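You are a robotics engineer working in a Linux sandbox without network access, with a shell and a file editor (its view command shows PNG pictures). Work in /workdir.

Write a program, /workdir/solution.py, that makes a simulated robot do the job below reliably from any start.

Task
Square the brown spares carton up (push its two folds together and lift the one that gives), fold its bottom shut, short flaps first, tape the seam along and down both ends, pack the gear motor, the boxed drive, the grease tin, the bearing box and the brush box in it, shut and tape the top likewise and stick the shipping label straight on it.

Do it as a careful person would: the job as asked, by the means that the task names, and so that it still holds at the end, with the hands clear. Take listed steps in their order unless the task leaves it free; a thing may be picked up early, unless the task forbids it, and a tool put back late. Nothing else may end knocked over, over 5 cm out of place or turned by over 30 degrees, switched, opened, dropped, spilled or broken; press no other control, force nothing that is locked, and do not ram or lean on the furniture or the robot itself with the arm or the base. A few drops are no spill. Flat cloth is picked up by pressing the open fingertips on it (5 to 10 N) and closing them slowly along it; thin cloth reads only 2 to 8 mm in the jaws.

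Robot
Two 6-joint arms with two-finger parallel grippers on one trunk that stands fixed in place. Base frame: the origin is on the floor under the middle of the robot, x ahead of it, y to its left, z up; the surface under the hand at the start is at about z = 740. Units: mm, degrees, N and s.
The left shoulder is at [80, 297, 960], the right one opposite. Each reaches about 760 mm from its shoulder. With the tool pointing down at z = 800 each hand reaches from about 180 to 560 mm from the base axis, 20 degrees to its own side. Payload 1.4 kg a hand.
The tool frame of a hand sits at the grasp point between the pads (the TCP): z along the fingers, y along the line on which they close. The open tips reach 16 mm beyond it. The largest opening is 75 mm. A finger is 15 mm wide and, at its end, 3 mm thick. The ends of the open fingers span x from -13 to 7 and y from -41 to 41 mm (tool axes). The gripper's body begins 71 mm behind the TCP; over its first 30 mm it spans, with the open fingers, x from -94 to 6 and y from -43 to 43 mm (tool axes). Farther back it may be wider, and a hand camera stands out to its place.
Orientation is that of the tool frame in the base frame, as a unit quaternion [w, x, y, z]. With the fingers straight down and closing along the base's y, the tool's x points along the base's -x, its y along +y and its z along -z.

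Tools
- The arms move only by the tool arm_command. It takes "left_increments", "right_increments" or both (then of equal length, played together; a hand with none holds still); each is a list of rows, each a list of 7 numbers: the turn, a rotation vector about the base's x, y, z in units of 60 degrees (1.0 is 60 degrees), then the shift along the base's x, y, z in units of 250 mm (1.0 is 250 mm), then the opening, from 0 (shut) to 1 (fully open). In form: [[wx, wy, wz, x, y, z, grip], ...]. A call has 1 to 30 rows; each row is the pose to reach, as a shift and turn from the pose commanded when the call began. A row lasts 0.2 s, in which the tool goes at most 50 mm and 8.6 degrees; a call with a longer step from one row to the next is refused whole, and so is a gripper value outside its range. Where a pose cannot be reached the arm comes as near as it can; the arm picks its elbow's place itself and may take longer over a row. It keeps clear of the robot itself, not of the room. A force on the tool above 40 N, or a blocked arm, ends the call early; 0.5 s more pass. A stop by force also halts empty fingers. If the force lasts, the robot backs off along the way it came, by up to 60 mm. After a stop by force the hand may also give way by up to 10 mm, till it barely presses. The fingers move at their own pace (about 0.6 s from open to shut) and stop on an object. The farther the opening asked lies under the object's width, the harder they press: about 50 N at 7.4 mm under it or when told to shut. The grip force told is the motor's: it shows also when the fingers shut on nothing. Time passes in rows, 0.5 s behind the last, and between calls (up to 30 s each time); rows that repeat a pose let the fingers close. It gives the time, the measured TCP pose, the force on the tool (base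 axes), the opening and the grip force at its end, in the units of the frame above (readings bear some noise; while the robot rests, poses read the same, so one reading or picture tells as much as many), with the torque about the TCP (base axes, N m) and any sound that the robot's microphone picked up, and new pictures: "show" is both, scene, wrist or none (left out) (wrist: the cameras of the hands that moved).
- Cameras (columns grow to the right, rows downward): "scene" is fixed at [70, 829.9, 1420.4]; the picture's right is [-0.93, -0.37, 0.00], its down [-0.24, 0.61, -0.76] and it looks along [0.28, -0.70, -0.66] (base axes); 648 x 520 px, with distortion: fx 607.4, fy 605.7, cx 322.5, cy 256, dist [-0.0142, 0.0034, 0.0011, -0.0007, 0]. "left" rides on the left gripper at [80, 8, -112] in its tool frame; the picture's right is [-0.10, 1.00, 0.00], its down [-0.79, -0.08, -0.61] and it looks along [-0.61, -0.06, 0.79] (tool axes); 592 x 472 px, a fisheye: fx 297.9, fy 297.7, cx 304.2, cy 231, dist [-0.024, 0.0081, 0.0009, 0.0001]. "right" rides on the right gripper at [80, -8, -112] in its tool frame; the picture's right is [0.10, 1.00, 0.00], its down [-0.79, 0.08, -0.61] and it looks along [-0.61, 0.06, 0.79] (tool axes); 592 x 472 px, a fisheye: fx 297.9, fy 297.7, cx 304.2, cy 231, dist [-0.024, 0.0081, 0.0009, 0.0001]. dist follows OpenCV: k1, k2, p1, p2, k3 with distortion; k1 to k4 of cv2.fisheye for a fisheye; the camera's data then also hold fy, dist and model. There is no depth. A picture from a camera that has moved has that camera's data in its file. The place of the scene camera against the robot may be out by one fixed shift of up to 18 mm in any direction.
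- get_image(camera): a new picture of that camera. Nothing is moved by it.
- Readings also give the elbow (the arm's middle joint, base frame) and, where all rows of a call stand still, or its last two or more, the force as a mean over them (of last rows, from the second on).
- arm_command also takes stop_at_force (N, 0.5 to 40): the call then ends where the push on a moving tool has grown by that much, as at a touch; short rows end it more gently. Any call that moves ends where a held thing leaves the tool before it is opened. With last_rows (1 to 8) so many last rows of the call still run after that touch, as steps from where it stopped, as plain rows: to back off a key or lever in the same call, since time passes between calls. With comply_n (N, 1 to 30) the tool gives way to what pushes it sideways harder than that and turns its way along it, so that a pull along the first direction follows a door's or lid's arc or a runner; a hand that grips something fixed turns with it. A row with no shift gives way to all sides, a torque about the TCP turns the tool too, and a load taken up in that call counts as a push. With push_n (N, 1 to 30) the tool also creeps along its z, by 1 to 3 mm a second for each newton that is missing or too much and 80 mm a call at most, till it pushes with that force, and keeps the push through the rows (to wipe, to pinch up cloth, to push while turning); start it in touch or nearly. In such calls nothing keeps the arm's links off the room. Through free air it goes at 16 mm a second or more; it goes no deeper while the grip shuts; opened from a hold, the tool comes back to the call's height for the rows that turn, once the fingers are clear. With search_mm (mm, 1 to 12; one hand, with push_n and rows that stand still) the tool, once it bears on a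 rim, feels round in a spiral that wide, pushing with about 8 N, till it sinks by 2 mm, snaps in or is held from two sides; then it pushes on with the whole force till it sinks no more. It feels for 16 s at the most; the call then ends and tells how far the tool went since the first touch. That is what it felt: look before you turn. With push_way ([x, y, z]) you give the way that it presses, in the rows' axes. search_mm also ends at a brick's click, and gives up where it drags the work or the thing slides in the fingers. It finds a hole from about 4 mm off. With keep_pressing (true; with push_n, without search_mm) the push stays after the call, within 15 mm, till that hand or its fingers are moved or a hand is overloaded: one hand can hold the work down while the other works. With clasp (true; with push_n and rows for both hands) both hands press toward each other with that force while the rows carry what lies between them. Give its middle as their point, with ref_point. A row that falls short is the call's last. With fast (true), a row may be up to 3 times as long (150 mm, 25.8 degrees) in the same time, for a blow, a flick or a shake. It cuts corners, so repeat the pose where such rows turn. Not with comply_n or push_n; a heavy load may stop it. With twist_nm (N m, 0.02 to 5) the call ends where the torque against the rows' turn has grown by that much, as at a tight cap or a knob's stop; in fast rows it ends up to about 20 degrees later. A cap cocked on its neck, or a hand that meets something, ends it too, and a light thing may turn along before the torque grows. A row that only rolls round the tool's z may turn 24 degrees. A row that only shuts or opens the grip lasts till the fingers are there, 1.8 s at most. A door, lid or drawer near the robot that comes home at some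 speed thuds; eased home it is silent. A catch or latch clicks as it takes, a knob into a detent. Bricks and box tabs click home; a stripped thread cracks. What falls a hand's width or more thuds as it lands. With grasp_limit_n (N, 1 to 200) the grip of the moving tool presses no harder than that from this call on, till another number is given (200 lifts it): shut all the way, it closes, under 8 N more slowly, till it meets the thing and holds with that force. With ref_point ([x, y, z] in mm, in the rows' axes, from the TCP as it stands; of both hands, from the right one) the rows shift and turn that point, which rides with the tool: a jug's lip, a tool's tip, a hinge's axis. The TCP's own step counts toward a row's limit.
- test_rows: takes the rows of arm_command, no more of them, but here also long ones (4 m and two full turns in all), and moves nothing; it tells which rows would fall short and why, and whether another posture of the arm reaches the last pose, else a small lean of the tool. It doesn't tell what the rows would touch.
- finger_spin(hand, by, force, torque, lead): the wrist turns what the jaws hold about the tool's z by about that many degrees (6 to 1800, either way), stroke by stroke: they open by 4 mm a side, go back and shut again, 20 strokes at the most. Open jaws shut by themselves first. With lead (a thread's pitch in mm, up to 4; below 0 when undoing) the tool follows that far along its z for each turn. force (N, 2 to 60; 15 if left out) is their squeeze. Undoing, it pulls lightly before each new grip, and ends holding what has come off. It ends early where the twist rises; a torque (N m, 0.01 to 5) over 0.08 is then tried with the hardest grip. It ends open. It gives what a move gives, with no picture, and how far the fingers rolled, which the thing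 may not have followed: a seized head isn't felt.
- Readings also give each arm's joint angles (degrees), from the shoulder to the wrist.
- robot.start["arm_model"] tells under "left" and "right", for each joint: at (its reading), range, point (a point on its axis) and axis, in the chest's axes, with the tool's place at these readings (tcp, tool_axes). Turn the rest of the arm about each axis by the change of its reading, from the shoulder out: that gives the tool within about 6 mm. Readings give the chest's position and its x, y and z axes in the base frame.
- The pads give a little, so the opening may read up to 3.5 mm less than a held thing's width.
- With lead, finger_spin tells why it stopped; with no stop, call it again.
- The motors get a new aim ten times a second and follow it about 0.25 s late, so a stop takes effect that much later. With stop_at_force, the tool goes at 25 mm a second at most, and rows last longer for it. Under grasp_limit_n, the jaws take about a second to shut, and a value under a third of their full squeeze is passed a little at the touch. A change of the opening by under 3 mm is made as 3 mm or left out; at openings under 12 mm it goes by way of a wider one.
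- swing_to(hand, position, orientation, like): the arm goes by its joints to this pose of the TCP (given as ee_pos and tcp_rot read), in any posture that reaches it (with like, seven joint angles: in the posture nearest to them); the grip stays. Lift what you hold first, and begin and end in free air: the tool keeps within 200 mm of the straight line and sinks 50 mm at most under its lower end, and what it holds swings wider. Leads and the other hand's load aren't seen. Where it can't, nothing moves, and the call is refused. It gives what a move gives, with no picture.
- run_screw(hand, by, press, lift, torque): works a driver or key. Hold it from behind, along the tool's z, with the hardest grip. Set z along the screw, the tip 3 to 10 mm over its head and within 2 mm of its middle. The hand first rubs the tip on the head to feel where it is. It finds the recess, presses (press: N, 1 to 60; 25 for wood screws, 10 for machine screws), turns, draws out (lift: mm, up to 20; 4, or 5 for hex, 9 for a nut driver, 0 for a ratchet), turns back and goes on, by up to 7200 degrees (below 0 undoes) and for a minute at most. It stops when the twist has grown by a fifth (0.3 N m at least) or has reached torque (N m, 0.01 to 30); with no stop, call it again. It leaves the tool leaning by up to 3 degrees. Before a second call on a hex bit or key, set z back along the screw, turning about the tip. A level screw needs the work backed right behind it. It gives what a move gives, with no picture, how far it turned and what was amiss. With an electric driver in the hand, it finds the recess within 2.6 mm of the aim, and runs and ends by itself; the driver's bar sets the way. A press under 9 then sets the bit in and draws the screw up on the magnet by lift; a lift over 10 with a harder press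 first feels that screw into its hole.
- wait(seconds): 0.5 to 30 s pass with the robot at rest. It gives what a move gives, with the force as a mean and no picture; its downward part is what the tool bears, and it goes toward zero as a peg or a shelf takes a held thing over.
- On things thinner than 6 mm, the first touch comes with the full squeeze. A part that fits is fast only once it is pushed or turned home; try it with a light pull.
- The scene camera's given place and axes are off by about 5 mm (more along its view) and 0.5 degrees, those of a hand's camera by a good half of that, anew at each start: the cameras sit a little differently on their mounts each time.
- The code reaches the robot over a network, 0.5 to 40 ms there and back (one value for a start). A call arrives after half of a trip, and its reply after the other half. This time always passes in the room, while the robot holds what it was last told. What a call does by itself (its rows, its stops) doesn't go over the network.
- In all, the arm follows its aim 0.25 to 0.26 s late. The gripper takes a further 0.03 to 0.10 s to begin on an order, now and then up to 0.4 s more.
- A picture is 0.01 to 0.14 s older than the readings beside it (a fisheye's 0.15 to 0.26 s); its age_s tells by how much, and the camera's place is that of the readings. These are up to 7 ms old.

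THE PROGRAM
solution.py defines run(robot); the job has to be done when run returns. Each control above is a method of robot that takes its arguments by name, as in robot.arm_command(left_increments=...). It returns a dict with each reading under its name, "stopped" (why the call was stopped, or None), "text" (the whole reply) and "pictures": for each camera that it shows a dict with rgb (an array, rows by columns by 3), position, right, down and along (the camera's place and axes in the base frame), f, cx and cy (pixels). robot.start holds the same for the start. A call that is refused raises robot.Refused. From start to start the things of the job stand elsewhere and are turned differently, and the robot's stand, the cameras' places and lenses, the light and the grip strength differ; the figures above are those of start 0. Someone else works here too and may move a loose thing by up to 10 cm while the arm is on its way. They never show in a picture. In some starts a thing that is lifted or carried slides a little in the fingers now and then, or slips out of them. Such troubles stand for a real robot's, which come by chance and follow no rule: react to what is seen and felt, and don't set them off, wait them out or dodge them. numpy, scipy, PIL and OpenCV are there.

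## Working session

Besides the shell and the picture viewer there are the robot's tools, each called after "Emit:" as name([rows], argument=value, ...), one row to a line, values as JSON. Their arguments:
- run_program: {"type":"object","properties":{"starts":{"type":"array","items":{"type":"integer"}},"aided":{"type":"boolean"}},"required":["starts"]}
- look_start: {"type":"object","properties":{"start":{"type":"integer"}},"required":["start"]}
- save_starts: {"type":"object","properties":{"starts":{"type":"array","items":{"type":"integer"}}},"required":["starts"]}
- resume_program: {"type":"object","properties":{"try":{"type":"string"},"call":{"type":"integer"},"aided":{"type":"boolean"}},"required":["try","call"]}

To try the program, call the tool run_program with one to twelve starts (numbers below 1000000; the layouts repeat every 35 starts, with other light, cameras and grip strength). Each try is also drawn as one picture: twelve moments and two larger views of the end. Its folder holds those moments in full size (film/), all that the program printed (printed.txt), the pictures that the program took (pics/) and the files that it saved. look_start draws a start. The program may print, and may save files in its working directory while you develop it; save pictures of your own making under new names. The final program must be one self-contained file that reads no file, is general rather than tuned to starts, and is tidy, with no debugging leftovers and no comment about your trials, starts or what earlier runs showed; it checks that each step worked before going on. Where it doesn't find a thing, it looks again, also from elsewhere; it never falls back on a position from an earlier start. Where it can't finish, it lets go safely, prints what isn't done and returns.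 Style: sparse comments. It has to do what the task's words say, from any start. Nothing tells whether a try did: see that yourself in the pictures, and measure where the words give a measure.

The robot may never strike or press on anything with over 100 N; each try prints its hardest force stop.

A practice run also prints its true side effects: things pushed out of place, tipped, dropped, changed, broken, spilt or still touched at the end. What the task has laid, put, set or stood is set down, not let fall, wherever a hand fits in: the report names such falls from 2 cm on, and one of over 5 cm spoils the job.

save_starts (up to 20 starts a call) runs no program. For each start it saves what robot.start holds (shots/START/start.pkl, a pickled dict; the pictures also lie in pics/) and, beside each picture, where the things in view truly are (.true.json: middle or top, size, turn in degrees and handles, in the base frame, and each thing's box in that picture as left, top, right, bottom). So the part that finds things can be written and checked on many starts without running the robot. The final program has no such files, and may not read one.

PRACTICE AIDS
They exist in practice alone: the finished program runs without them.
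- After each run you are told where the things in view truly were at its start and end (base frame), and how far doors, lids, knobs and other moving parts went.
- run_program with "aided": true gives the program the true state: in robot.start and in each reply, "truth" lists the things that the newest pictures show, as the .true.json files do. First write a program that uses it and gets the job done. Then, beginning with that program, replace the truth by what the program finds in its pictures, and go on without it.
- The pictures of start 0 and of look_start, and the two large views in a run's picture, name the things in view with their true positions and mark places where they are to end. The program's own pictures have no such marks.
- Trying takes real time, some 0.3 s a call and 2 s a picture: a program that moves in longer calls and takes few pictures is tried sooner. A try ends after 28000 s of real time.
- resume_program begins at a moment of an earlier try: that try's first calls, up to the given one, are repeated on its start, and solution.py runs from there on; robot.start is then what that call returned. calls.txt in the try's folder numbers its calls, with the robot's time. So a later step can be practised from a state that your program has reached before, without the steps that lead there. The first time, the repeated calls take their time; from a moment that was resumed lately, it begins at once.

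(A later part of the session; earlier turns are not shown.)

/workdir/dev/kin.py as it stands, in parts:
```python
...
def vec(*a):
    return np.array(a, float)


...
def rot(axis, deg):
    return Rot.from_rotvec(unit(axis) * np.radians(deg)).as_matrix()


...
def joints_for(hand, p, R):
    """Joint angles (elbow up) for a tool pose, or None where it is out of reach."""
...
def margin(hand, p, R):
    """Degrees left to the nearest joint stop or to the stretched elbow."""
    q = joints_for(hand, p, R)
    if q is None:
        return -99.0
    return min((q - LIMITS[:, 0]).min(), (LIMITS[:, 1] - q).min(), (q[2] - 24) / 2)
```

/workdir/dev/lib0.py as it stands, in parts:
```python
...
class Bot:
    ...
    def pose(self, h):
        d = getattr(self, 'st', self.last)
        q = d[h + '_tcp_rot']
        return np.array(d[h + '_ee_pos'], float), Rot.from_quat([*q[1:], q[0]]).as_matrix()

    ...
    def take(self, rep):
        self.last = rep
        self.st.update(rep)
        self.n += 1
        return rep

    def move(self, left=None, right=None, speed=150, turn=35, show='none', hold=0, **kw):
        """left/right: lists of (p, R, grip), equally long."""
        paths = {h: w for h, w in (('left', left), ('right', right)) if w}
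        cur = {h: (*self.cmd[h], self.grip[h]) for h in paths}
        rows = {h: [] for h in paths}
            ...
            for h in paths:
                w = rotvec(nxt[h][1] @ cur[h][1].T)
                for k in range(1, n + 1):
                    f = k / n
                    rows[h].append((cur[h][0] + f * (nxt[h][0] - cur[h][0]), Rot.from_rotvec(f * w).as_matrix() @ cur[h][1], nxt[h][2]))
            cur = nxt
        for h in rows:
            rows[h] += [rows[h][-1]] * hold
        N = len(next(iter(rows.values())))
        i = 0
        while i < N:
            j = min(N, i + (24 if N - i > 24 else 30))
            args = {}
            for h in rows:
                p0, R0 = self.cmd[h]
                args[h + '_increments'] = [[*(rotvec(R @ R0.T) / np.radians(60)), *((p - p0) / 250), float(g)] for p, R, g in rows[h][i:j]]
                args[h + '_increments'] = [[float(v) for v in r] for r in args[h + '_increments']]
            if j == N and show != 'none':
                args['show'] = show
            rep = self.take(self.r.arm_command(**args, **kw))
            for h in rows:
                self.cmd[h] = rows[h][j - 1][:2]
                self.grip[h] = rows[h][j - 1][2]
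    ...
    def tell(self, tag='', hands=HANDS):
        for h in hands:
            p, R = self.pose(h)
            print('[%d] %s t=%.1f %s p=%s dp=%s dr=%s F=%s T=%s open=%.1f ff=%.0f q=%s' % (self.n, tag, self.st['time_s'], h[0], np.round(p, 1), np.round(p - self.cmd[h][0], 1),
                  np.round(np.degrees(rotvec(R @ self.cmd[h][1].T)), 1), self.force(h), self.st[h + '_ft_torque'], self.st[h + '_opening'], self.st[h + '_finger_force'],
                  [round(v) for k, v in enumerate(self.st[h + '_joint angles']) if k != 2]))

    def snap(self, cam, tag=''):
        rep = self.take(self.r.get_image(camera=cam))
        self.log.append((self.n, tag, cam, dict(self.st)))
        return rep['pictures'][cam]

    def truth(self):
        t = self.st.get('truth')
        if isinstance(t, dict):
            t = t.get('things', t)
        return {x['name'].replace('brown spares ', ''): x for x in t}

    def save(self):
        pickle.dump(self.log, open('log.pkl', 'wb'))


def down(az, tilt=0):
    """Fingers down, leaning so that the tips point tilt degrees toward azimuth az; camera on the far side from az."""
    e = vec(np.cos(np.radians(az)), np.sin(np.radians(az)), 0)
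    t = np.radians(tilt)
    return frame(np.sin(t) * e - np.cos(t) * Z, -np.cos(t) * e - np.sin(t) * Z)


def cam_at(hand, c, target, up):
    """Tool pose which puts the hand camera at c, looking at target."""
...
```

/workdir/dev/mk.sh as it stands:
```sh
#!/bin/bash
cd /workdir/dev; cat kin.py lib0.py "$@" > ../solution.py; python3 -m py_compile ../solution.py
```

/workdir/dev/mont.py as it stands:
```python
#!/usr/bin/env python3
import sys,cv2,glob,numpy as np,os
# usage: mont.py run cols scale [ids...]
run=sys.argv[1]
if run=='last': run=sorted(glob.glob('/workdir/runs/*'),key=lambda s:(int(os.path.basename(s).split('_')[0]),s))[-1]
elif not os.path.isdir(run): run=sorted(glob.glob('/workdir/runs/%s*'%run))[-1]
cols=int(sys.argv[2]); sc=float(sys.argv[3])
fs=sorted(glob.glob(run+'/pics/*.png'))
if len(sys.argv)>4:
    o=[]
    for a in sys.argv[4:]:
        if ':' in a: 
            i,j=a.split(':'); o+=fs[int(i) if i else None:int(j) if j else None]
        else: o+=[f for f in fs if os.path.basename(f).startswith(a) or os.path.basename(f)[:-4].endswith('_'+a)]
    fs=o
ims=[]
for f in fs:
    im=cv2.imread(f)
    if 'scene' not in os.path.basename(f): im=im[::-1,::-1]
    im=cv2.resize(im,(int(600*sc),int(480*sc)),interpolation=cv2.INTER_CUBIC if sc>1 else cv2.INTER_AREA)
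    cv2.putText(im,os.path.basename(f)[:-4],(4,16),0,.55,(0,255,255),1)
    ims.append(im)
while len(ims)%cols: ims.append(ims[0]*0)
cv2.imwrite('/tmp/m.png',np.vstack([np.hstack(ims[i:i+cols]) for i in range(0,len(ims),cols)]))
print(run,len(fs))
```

View /tmp/m.png

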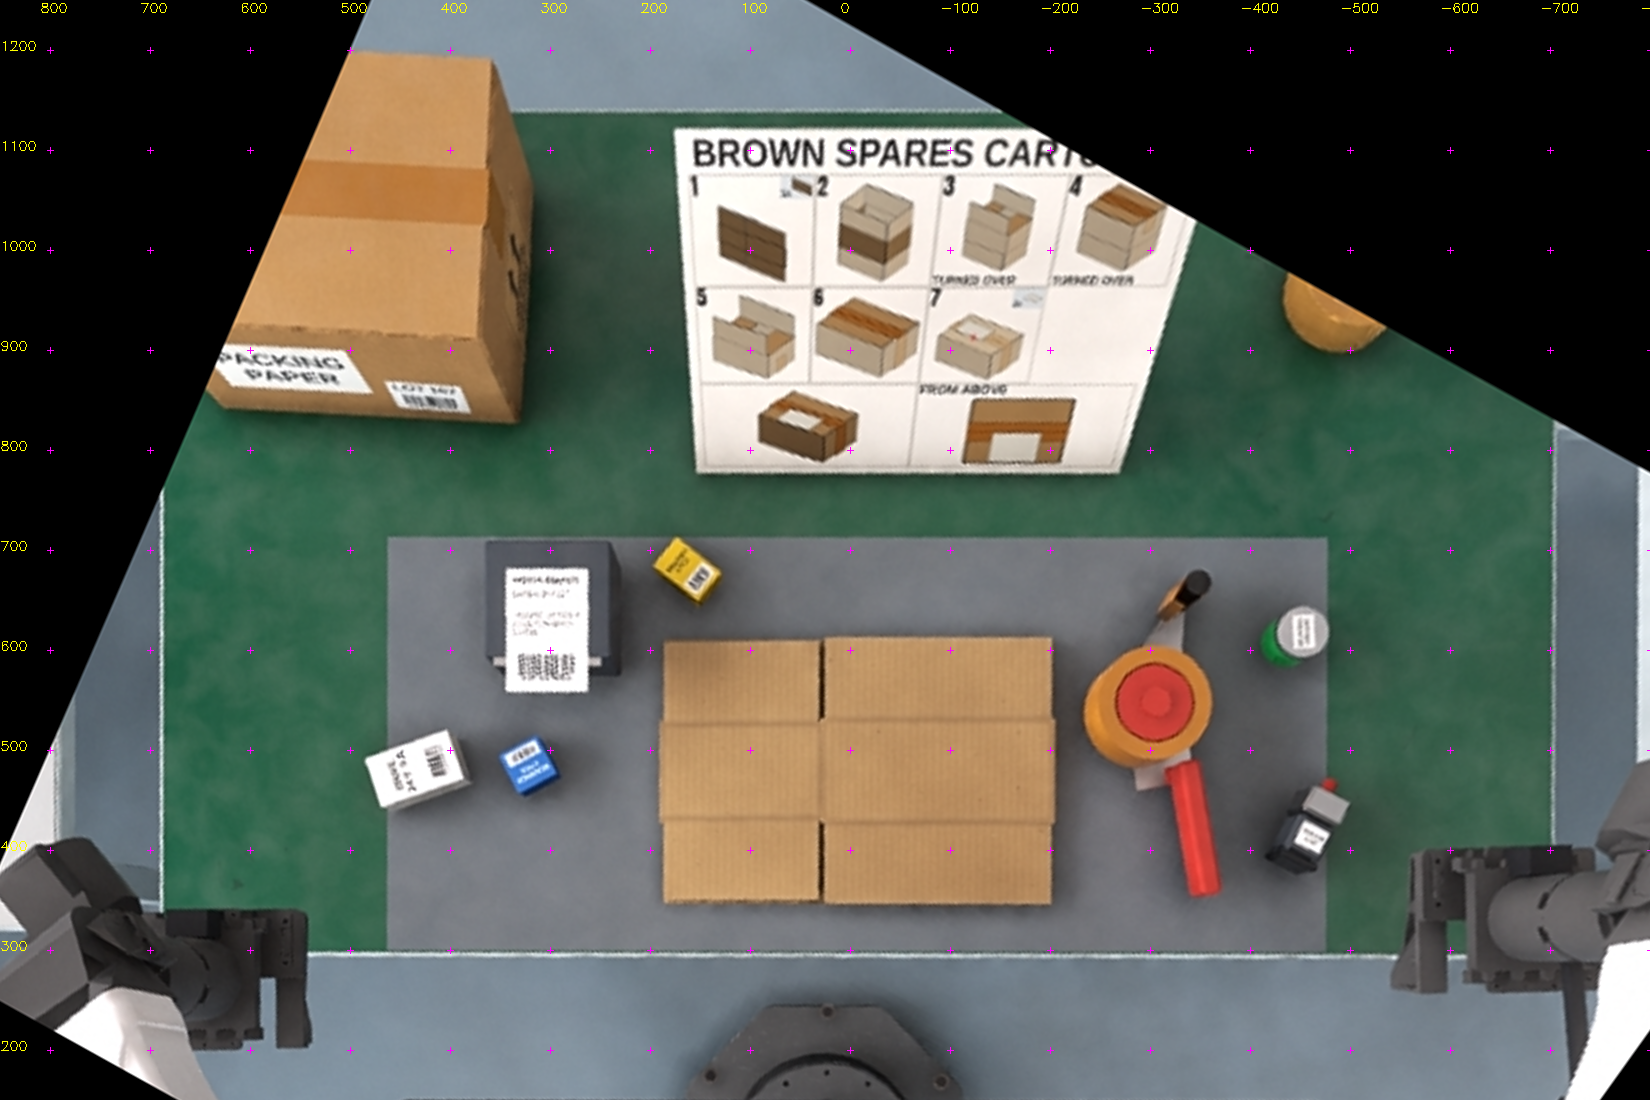

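```bash
cd /workdir; cat >> dev/lib0.py <<'E'

def look(b, hand, c, target, up, g=1):
    p, R = cam_at(hand, np.asarray(c, float), target, up)
    print('look', hand, np.round(p), joints_for(hand, p, R) if joints_for(hand, p, R) is None else np.round(joints_for(hand, p, R)))
    return (p, R, g)

E
cat > dev/e2.py <<'E'
def run(robot):
    b = Bot(robot)
    b.move(left=[(vec(300,350,1000), down(0,0), 1)], right=[(vec(330,-300,950), down(0,0), 1)])
    b.move(right=[(vec(450,-200,950), down(20,20), 1),(vec(640,-130,900), down(15,35), 1)]); b.tell('',['right']); b.snap('right')
    b.move(right=[(vec(620,-30,910), down(20,40), 1),(vec(670,-20,930), down(20,40), 1)]); b.tell('',['right']); b.snap('right')
    b.move(right=[(vec(450,-200,950), down(20,20), 1),(vec(600,-320,830), down(0,10), 1)]); b.tell('',['right']); b.snap('right')
    b.move(right=[(vec(560,-340,850), down(60,0), 1),(vec(550,-310,830), down(90,0), 1)]); b.tell('',['right']); b.snap('right')
    b.move(right=[(vec(320,-329,860), down(0,0), 1), (vec(320,-329,860), down(10,0), 1), (vec(320,-329,768), down(10,0), 1)]); b.tell('',['right']); b.snap('right')
    b.move(right=[(None,None,0)],hold=4); b.tell('',['right'])
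    b.move(right=[(vec(320,-329,900), down(10,0), 0),(vec(320,-100,900), down(70,0), 0)]); b.tell('',['right']); b.snap('right')
    print(b.truth().get('red tape gun'))
    b.move(left=[(vec(400,120,930), down(-60,30), 1)]); b.tell(); b.snap('left')
    b.move(left=[(vec(400,160,900), down(-80,50), 1)]); b.tell(); b.snap('left')
    b.snap('scene')
    print(b.truth().get('red tape gun'))
    b.save()
E
dev/mk.sh e2.py
```

```text
(no output)
```

Emit:
run_program(starts=[5], aided=true)

```text
start 5: the program ran to its end; ended at 25 s after 19 calls; force stops 0; side effects: none; picture: runs/005_start5/film.png
truly, at the start (base frame, mm): brown spares carton middle [385.0, 80.0, 742.0], turned -90.0 degrees; gear motor middle [311.0, -405.0, 760.0], turned -94.0 degrees; brown spares carton inside top [340.0, 80.0, 823.0], turned -90.0 degrees; boxed drive middle [587.0, 87.0, 756.0], turned -173.0 degrees; grease tin middle [374.0, -472.0, 760.0], turned 178.0 degrees; bearing box middle [252.0, 440.0, 754.0], turned -60.0 degrees; brush box middle [502.0, 400.0, 751.0], turned -91.0 degrees; shipping label middle [505.0, 295.0, 815.0], turned -90.0 degrees; label feeder middle [531.0, 295.0, 777.0], turned -90.0 degrees; brown spares carton left wall middle [385.0, 115.0, 748.0], turned to 2.0 degrees (shut 90.0, open 0.0); red tape gun middle [409.0, -296.0, 769.0], turned 10.0 degrees; brown spares carton left bottom flap middle [298.0, 115.0, 748.0], turned to 0.0 degrees (shut 90.0, open 0.0); brown spares carton left top flap middle [472.0, 115.0, 748.0], turned to 0.0 degrees (shut 90.0, open 0.0); brown spares carton front bottom flap middle [294.0, 80.0, 742.0], turned to 0.0 degrees (shut 90.0, open 0.0); brown spares carton front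 top flap middle [476.0, 80.0, 742.0], turned to 0.0 degrees (shut 90.0, open 0.0); brown spares carton right bottom flap middle [298.0, -115.0, 745.0], turned to -0.0 degrees (shut 90.0, open 0.0)
truly, at the end (base frame, mm): brown spares carton middle [385.0, 80.0, 742.0], turned -90.0 degrees; gear motor middle [311.0, -407.0, 760.0], turned -91.0 degrees; brown spares carton inside top [340.0, 80.0, 823.0], turned -90.0 degrees; boxed drive middle [587.0, 87.0, 756.0], turned -173.0 degrees; grease tin middle [374.0, -472.0, 760.0], turned 178.0 degrees; bearing box middle [252.0, 440.0, 754.0], turned -60.0 degrees; brush box middle [502.0, 400.0, 751.0], turned -91.0 degrees; shipping label middle [505.0, 295.0, 815.0], turned -90.0 degrees; brown spares carton left wall middle [385.0, 115.0, 748.0], turned to 2.0 degrees (shut 90.0, open 0.0); brown spares carton left top flap middle [472.0, 115.0, 748.0], turned to 0.0 degrees (shut 90.0, open 0.0); red tape gun middle [405.0, -299.0, 769.0], turned 8.0 degrees; brown spares carton left bottom flap middle [298.0, 115.0, 748.0], turned to 0.0 degrees (shut 90.0, open 0.0); brown spares carton front top flap middle [476.0, 80.0, 742.0], turned to 0.0 degrees (shut 90.0, open 0.0); brown spares carton front bottom flap middle [294.0, 80.0, 742.0], turned to 0.0 degrees (shut 90.0, open 0.0); label feeder middle [531.0, 295.0, 777.0], turned -90.0 degrees; brown spares carton right bottom flap middle [298.0, -115.0, 745.0], turned to -0.0 degrees (shut 90.0, open 0.0)
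truly, parts that move: brown spares carton left wall turns from 90 (shut) to 0 (open) degrees: 2 at the start, 2 to 2 on the way, 2 at the end; brown spares carton left bottom flap turns from 90 (shut) to 0 (open) degrees: 0 at the start, 0 to 0 on the way, 0 at the end; brown spares carton left top flap turns from 90 (shut) to 0 (open) degrees: 0 at the start, 0 to 0 on the way, 0 at the end; brown spares carton front bottom flap turns from 90 (shut) to 0 (open) degrees: 0 at the start, 0 to 0 on the way, 0 at the end; brown spares carton front top flap turns from 90 (shut) to 0 (open) degrees: 0 at the start, 0 to 0 on the way, 0 at the end; brown spares carton right bottom flap turns from 90 (shut) to 0 (open) degrees: -0 at the start, -0 to -0 on the way, -0 at the end; brown spares carton right wall turns from 90 (shut) to 0 (open) degrees: 2 at the start, 2 to 2 on the way, 2 at the end; brown spares carton back bottom flap turns from 90 (shut) to 0 (open) degrees: 0 at the start, 0 to 0 on the way, 0 at the end
[2]  t=4.7 r p=[ 641.2 -129.2  901.5] dp=[1.2 0.8 1.5] dr=[-0.  -0.   0.4] F=[-5.3 -2.1 -0.7] T=[0.04, -0.06, 0.02] open=75.0 ff=0 q=[16, 63, 31, 51, 91, 1]
[4]  t=6.2 r p=[628.2 -29.4 922.6] dp=[-41.8  -9.4  -7.4] dr=[ 0.5 -0.9  0.1] F=[-3.5 -1.6  0.1] T=[0.01, -0.03, 0.0] open=75.0 ff=0 q=[26, 67, 21, 51, 94, 5]
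[6]  t=10.4 r p=[ 559.3 -327.2  816. ] dp=[-40.7  -7.2 -14. ] dr=[ 0.1 -0.3  0.5] F=[-3.8  0.3  0.1] T=[-0.03, -0.03, 0.0] open=75.0 ff=0 q=[-3, 60, 50, 59, 89, -3]
[8]  t=13.7 r p=[ 506.7 -319.3  812.9] dp=[-43.3  -9.3 -17.1] dr=[ 0.2 -0.  -0.5] F=[1.5 0.3 1.5] T=[0.01, -0.02, 0.01] open=75.0 ff=0 q=[3, 46, 78, 56, 90, -86]
[10]  t=18.0 r p=[ 276.4 -337.7  755.8] dp=[-43.6  -8.7 -12.2] dr=[ 0.2 -0.1 -0.2] F=[-1.1  1.1  8.8] T=[-0.28, -0.09, 0.02] open=74.8 ff=0 q=[-7, 22, 137, 20, 90, -17]
[12]  t=20.0 r p=[ 279.4 -337.9  755.6] dp=[-40.6  -8.9 -12.4] dr=[ 0.2 -0.6  0.3] F=[-1.5  0.4  6.4] T=[-0.06, -0.34, 0.09] open=21.8 ff=52 q=[-7, 22, 137, 20, 90, -17]
STOPPED stopped in row 4 (right hand): the held thing left the tool; the commanded pose is now the measured one
[13]  t=21.2 r p=[ 277.7 -336.8  851.7] dp=[0. 0. 0.] dr=[0. 0. 0.] F=[-0.3  0.4 -1.2] T=[-0.02, -0.03, 0.01] open=0.0 ff=40 q=[-6, 6, 129, 45, 90, -16]
{'name': 'red tape gun', 'centre': [405.0, -299.0, 769.0], 'size': [307.0, 125.0, 58.0], 'yaw': 8.0, 'tilt': 0, 'foot_top_z': [740.0, 798.0], 'handles': [[315.0, -329.0, 769.0]]}
[15]  t=23.8 l p=[399.  123.2 926.7] dp=[-1.   3.2 -3.3] dr=[0.4 0.4 0.5] F=[0.5 0.6 0.8] T=[-0.01, 0.03, 0.05] open=75.0 ff=0 q=[24, 11, 106, 38, 73, -32]
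[15]  t=23.8 r p=[ 277.9 -337.1  851.4] dp=[ 0.2 -0.3 -0.3] dr=[ 0.  -0.1 -0. ] F=[ 0.3 -0.4  0. ] T=[0.03, -0.05, -0.02] open=0.0 ff=41 q=[-6, 6, 129, 45, 90, -16]
[17]  t=25.3 l p=[402.2 159.4 901.2] dp=[ 2.2 -0.6  1.2] dr=[ 0.4 -0.4  0.5] F=[0.2 0.7 0.3] T=[0.05, -0.01, 0.05] open=75.0 ff=0 q=[8, 11, 118, 30, 44, -63]
[17]  t=25.3 r p=[ 277.9 -337.   851.4] dp=[ 0.2 -0.2 -0.3] dr=[ 0.  -0.1 -0. ] F=[-1.1 -0.5  0.7] T=[0.0, 0.01, 0.04] open=0.0 ff=40 q=[-6, 6, 129, 45, 90, -16]
{'name': 'red tape gun', 'centre': [405.0, -299.0, 769.0], 'size': [307.0, 125.0, 58.0], 'yaw': 8.0, 'tilt': 0, 'foot_top_z': [740.0, 798.0], 'handles': [[315.0, -329.0, 769.0]]}
```

```bash
cd /workdir; dev/mont.py last 3 1.1 3:
```

```text
/workdir/runs/005_start5 9
```

View /tmp/m.png

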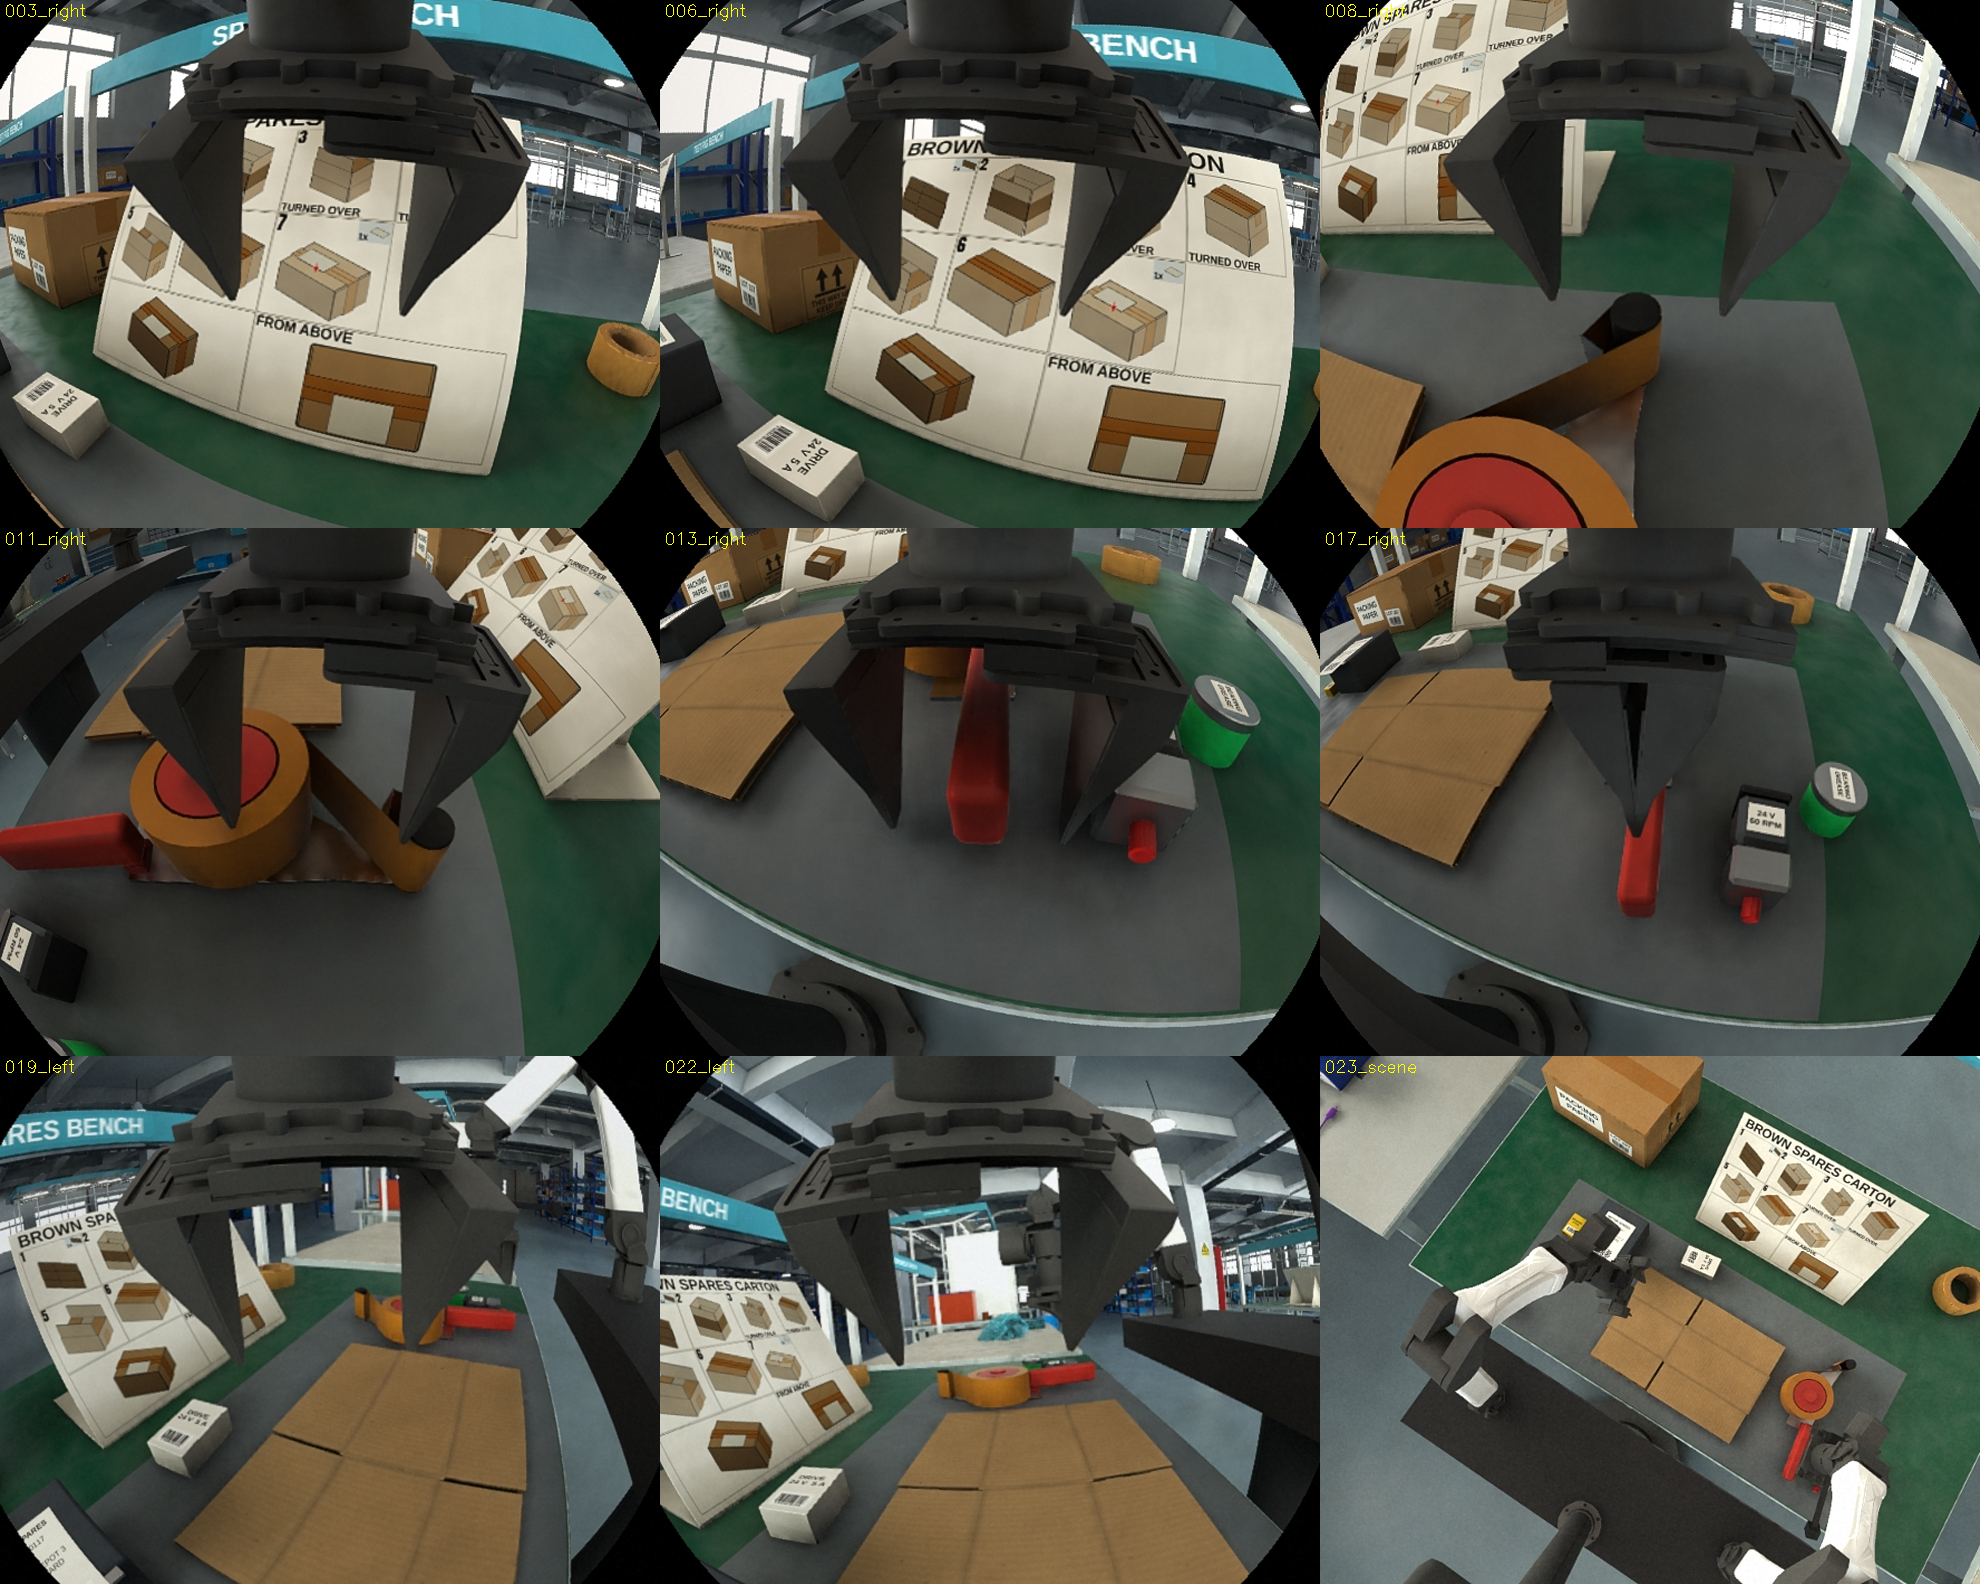

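```bash
cd /workdir; python3 - <<'E'
s=open('dev/lib0.py').read()
s=s.replace("""        self.n += 1
        return rep
""","""        self.n += 1
        for ln in rep.get('text', '').split('\\n'):
            if ln.split(':')[0] not in rep and 'joints allow' not in ln and ln.strip() and ln != 'taken':
                print('   >>', self.n, ln[:300])
        return rep
""")
s=s.replace("""        N = len(next(iter(rows.values())))
""","""        N = len(next(iter(rows.values())))
        for h in rows:
            m = [margin(h, p, R) for p, R, g in rows[h]]
            if min(m) < 1:
                k = int(np.argmin(m))
                print('!! REACH', h, k, N, np.round(rows[h][k][0]), joints_for(h, *rows[h][k][:2]))
""")
open('dev/lib0.py','w').write(s)
E
cat > dev/e2.py <<'E'
def run(robot):
    b = Bot(robot)
    b.move(left=[(vec(300,350,1000), down(0,0), 1)], right=[(vec(330,-300,950), down(0,0), 1)])
    b.move(right=[(vec(520,-300,870), down(0,0), 1),(vec(545,-290,830), down(0,-5), 1)]); b.tell('',['right']); b.snap('right')
    b.move(right=[(vec(520,-300,830), down(0,0), 1),(vec(545,-260,830), down(-60,0), 1),(vec(545,-290,825), down(-100,0), 1)]); b.tell('',['right']); b.snap('right')
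    b.move(right=[(vec(500,-300,850), down(0,0), 1),(vec(345,-325,860), down(10,0), .8), (vec(345,-325,768), down(10,0), .8)]); b.tell('',['right']); b.snap('right')
    b.move(right=[(None,None,0)],hold=4); b.tell('',['right'])
    b.move(right=[(vec(345,-325,860), down(10,0), 0)]);  b.tell('',['right']); b.snap('right')
    print(b.truth().get('red tape gun'))
    b.move(right=[(vec(345,-125,860), down(70,0), 0)]); b.tell('',['right']); b.snap('right')
    g=b.truth().get('red tape gun'); print(g)
    tip=b.pose('right')[0]+rot(Z,70)@vec(215,0,0)
    for d in [vec(-20,10,150),vec(-80,60,110),vec(0,100,100)]:
        b.move(left=[look(b,'left',tip+d,tip,vec(.3,-1,0))]); b.tell(); b.snap('left')
    b.snap('scene')
    print(b.truth().get('red tape gun'))
    b.save()
E
dev/mk.sh e2.py; cd dev; python3 - <<'E'
from kin import *
exec(open('lib0.py').read())
tip=vec(345,-125,860)+rot(Z,70)@vec(215,0,0)
for d in [vec(-20,10,150),vec(-80,60,110),vec(0,100,100),vec(-60,30,150),vec(-30,60,150)]:
  for up in [vec(.3,-1,0),vec(1,0,0),vec(1,-1,0)]:
    look(None,'left',tip+d,tip,up)
E
```

```text
look left [415.  83. 873.] None
look left [412.  78. 873.] None
look left [413.  81. 873.] None
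look left [413.  86. 866.] [ 44.  35.  91.  44. 117. -25.]
look left [409.  80. 866.] [19. 39. 84. 52. 61. 24.]
look left [410.  84. 865.] [35. 39. 78. 58. 96. -5.]
look left [417.  83. 859.] [ 29.  54.  55.  79.  75. -39.]
look left [414.  80. 863.] None
look left [415.  82. 861.] None
look left [408.  86. 883.] [ 43.  53.  57.  81. 116. -18.]
look left [404.  81. 883.] [23. 54. 54. 83. 74. 26.]
look left [406.  85. 882.] [ 36.  62.  37.  94. 100.  -1.]
look left [413.  91. 882.] [ 38.  53.  54.  82. 101. -28.]
look left [409.  86. 883.] [ 19.  69.  32. 101.  62.  14.]
look left [410.  90. 882.] None
```

```bash
cd /workdir; python3 - <<'E'
s=open('dev/e2.py').read()
s=s.replace("for d in [vec(-20,10,150),vec(-80,60,110),vec(0,100,100)]:","for d in [vec(-110,60,160),vec(-70,130,110),vec(-20,170,50)]:")
open('dev/e2.py','w').write(s)
E
dev/mk.sh e2.py; cd dev; python3 - <<'E'
from kin import *
exec(open('lib0.py').read())
tip=vec(345,-125,860)+rot(Z,70)@vec(215,0,0)
for d in [vec(-110,60,160),vec(-70,130,110),vec(-20,170,50)]:
  for up in [vec(.3,-1,0)]:
    look(None,'left',tip+d,tip,up)
E
```

```text
look left [383. 101. 910.] [ 47.  31.  87.  59. 121. -19.]
look left [401. 113. 884.] [ 34.  18. 107.  35.  92. -36.]
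look left [411. 116. 867.] [ 14.  43.  78.  66.  46. -47.]
```

Emit:
run_program(starts=[5], aided=true)

```text
start 5: the program ran to its end; ended at 25 s after 20 calls; force stops 0; side effects: so gun is still touched; picture: runs/006_start5/film.png
truly, at the start (base frame, mm): brown spares carton middle [385.0, 80.0, 742.0], turned -90.0 degrees; gear motor middle [311.0, -405.0, 760.0], turned -94.0 degrees; brown spares carton inside top [340.0, 80.0, 823.0], turned -90.0 degrees; boxed drive middle [587.0, 87.0, 756.0], turned -173.0 degrees; grease tin middle [374.0, -472.0, 760.0], turned 178.0 degrees; bearing box middle [252.0, 440.0, 754.0], turned -60.0 degrees; brush box middle [502.0, 400.0, 751.0], turned -91.0 degrees; shipping label middle [505.0, 295.0, 815.0], turned -90.0 degrees; label feeder middle [531.0, 295.0, 777.0], turned -90.0 degrees; brown spares carton left wall middle [385.0, 115.0, 748.0], turned to 2.0 degrees (shut 90.0, open 0.0); red tape gun middle [409.0, -296.0, 769.0], turned 10.0 degrees; brown spares carton left bottom flap middle [298.0, 115.0, 748.0], turned to 0.0 degrees (shut 90.0, open 0.0); brown spares carton left top flap middle [472.0, 115.0, 748.0], turned to 0.0 degrees (shut 90.0, open 0.0); brown spares carton front bottom flap middle [294.0, 80.0, 742.0], turned to 0.0 degrees (shut 90.0, open 0.0); brown spares carton front top flap middle [476.0, 80.0, 742.0], turned to 0.0 degrees (shut 90.0, open 0.0); brown spares carton right bottom flap middle [298.0, -115.0, 745.0], turned to -0.0 degrees (shut 90.0, open 0.0)
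truly, at the end (base frame, mm): brown spares carton middle [385.0, 80.0, 742.0], turned -90.0 degrees; gear motor middle [311.0, -405.0, 760.0], turned -94.0 degrees; brown spares carton inside top [340.0, 80.0, 823.0], turned -90.0 degrees; boxed drive middle [587.0, 87.0, 756.0], turned -173.0 degrees; grease tin middle [374.0, -472.0, 760.0], turned 178.0 degrees; brush box middle [502.0, 400.0, 751.0], turned -91.0 degrees; shipping label middle [505.0, 295.0, 815.0], turned -90.0 degrees; red tape gun middle [331.0, -67.0, 828.0], turned 68.0 degrees; brown spares carton right bottom flap middle [298.0, -115.0, 745.0], turned to -0.0 degrees (shut 90.0, open 0.0); brown spares carton back bottom flap middle [294.0, -80.0, 751.0], turned to 0.0 degrees (shut 90.0, open 0.0); brown spares carton right wall middle [385.0, -115.0, 745.0], turned to 2.0 degrees (shut 90.0, open 0.0); brown spares carton left wall middle [385.0, 115.0, 748.0], turned to 2.0 degrees (shut 90.0, open 0.0); brown spares carton back wall middle [385.0, -80.0, 751.0], turned to 178.0 degrees (shut 90.0, open 0.0); brown spares carton left bottom flap middle [298.0, 115.0, 748.0], turned to 0.0 degrees (shut 90.0, open 0.0); brown spares carton left top flap middle [472.0, 115.0, 748.0], turned to 0.0 degrees (shut 90.0, open 0.0); brown spares carton front bottom flap middle [294.0, 80.0, 742.0], turned to -0.0 degrees (shut 90.0, open 0.0)
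truly, parts that move: brown spares carton left wall turns from 90 (shut) to 0 (open) degrees: 2 at the start, 2 to 2 on the way, 2 at the end; brown spares carton left bottom flap turns from 90 (shut) to 0 (open) degrees: 0 at the start, 0 to 0 on the way, 0 at the end; brown spares carton left top flap turns from 90 (shut) to 0 (open) degrees: 0 at the start, 0 to 0 on the way, 0 at the end; brown spares carton front bottom flap turns from 90 (shut) to 0 (open) degrees: 0 at the start, 0 to 0 on the way, -0 at the end; brown spares carton front top flap turns from 90 (shut) to 0 (open) degrees: 0 at the start, 0 to 0 on the way, 0 at the end; brown spares carton right bottom flap turns from 90 (shut) to 0 (open) degrees: -0 at the start, -0 to -0 on the way, -0 at the end; brown spares carton right wall turns from 90 (shut) to 0 (open) degrees: 2 at the start, 2 to 2 on the way, 2 at the end; brown spares carton back bottom flap turns from 90 (shut) to 0 (open) degrees: 0 at the start, 0 to 0 on the way, 0 at the end
4.2  23.2] dr=[-3.4  0.9  0.7] F=[ 3.8 -0.4  0.4] T=[0.01, 0.03, 0.02] open=75.0 ff=0 q=[-3, 48, 66, 66, 93, 96]
[7]  t=13.7 r p=[ 328.4 -332.3  794.2] dp=[-16.6  -7.3  26.2] dr=[ 0.5 -3.5 -0. ] F=[0.1 1.1 1.2] T=[0.0, 0.0, 0.02] open=60.0 ff=0 q=[-5, 20, 126, 30, 89, -15]
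[9]  t=15.6 r p=[ 328.  -331.7  793.3] dp=[-17.   -6.7  25.3] dr=[ 0.5 -3.5  0.3] F=[-0.1  0.3  0.3] T=[-0.14, -0.01, 0.04] open=21.8 ff=52 q=[-5, 20, 126, 30, 89, -15]
[10]  t=16.9 r p=[ 316.8 -330.8  877.9] dp=[-28.2  -5.8  17.9] dr=[ 0.6 -0.3  0.3] F=[-1.   0.8 -4.4] T=[-0.1, 0.38, 0.01] open=21.8 ff=52 q=[-5, 11, 117, 52, 90, -15]
{'name': 'red tape gun', 'centre': [391.0, -300.0, 831.0], 'size': [307.0, 125.0, 58.0], 'yaw': 9.0, 'tilt': 16, 'foot_top_z': [759.0, 903.0], 'handles': [[305.0, -331.0, 856.0]]}
[12]  t=19.2 r p=[ 321.3 -139.7  878. ] dp=[-23.7 -14.7  18. ] dr=[ 1.1  0.1 -0.5] F=[-2.1 -2.9 -3.5] T=[-0.36, -0.07, -0.1] open=21.8 ff=52 q=[36, 19, 106, 54, 89, -34]
{'name': 'red tape gun', 'centre': [331.0, -67.0, 828.0], 'size': [307.0, 125.0, 58.0], 'yaw': 68.0, 'tilt': 18, 'foot_top_z': [750.0, 905.0], 'handles': [[314.0, -155.0, 857.0]]}
look left [359.  86. 928.] [ 50.  30.  85.  65. 121. -14.]
[14]  t=21.8 l p=[347.1 135.8 940.9] dp=[-12.   49.7  13.3] dr=[-5.9  2.  11.9] F=[-0.5  1.8 -0.1] T=[-0.03, 0.0, -0.02] open=75.0 ff=0 q=[43, 21, 92, 66, 115, -9]
[14]  t=21.8 r p=[ 321.  -138.9  878.7] dp=[-24.  -13.9  18.7] dr=[ 1.1 -0.1 -0.2] F=[-0.7 -0.1 -3.4] T=[-0.35, -0.01, -0.02] open=21.8 ff=52 q=[36, 19, 106, 54, 89, -34]
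look left [377.  98. 902.] [ 38.  15. 107.  38.  94. -32.]
[16]  t=23.3 l p=[367.2 145.7 914.7] dp=[-10.   47.5  12.7] dr=[-3.8  8.1  9.9] F=[ 1.6 -1.2  0.2] T=[0.01, 0.05, 0.03] open=75.0 ff=0 q=[29, 11, 107, 47, 87, -29]
[16]  t=23.3 r p=[ 321.  -138.8  878.7] dp=[-24.  -13.8  18.7] dr=[ 1.1 -0.1 -0.2] F=[-1.  -0.1 -4.5] T=[-0.28, -0.01, 0.04] open=21.8 ff=51 q=[36, 19, 106, 54, 89, -34]
look left [388. 102. 885.] [ 17.  37.  84.  63.  46. -43.]
[18]  t=25.5 l p=[376.1 150.8 898.7] dp=[-11.5  49.   13.2] dr=[ 1.  12.   5.1] F=[-2.7  0.6  0.8] T=[0.05, -0.03, -0.02] open=75.0 ff=0 q=[10, 40, 79, 79, 45, -47]
[18]  t=25.5 r p=[ 320.9 -138.6  878.7] dp=[-24.1 -13.6  18.7] dr=[ 1.1 -0.1 -0.2] F=[-0.5 -1.1 -3.7] T=[-0.32, 0.02, 0.0] open=21.8 ff=52 q=[36, 19, 106, 54, 89, -34]
{'name': 'red tape gun', 'centre': [331.0, -67.0, 828.0], 'size': [307.0, 125.0, 58.0], 'yaw': 68.0, 'tilt': 19, 'foot_top_z': [750.0, 905.0], 'handles': [[314.0, -155.0, 857.0]]}
```

```bash
cd /workdir; dev/mont.py last 3 1.1 3:
```

```text
/workdir/runs/006_start5 9
```

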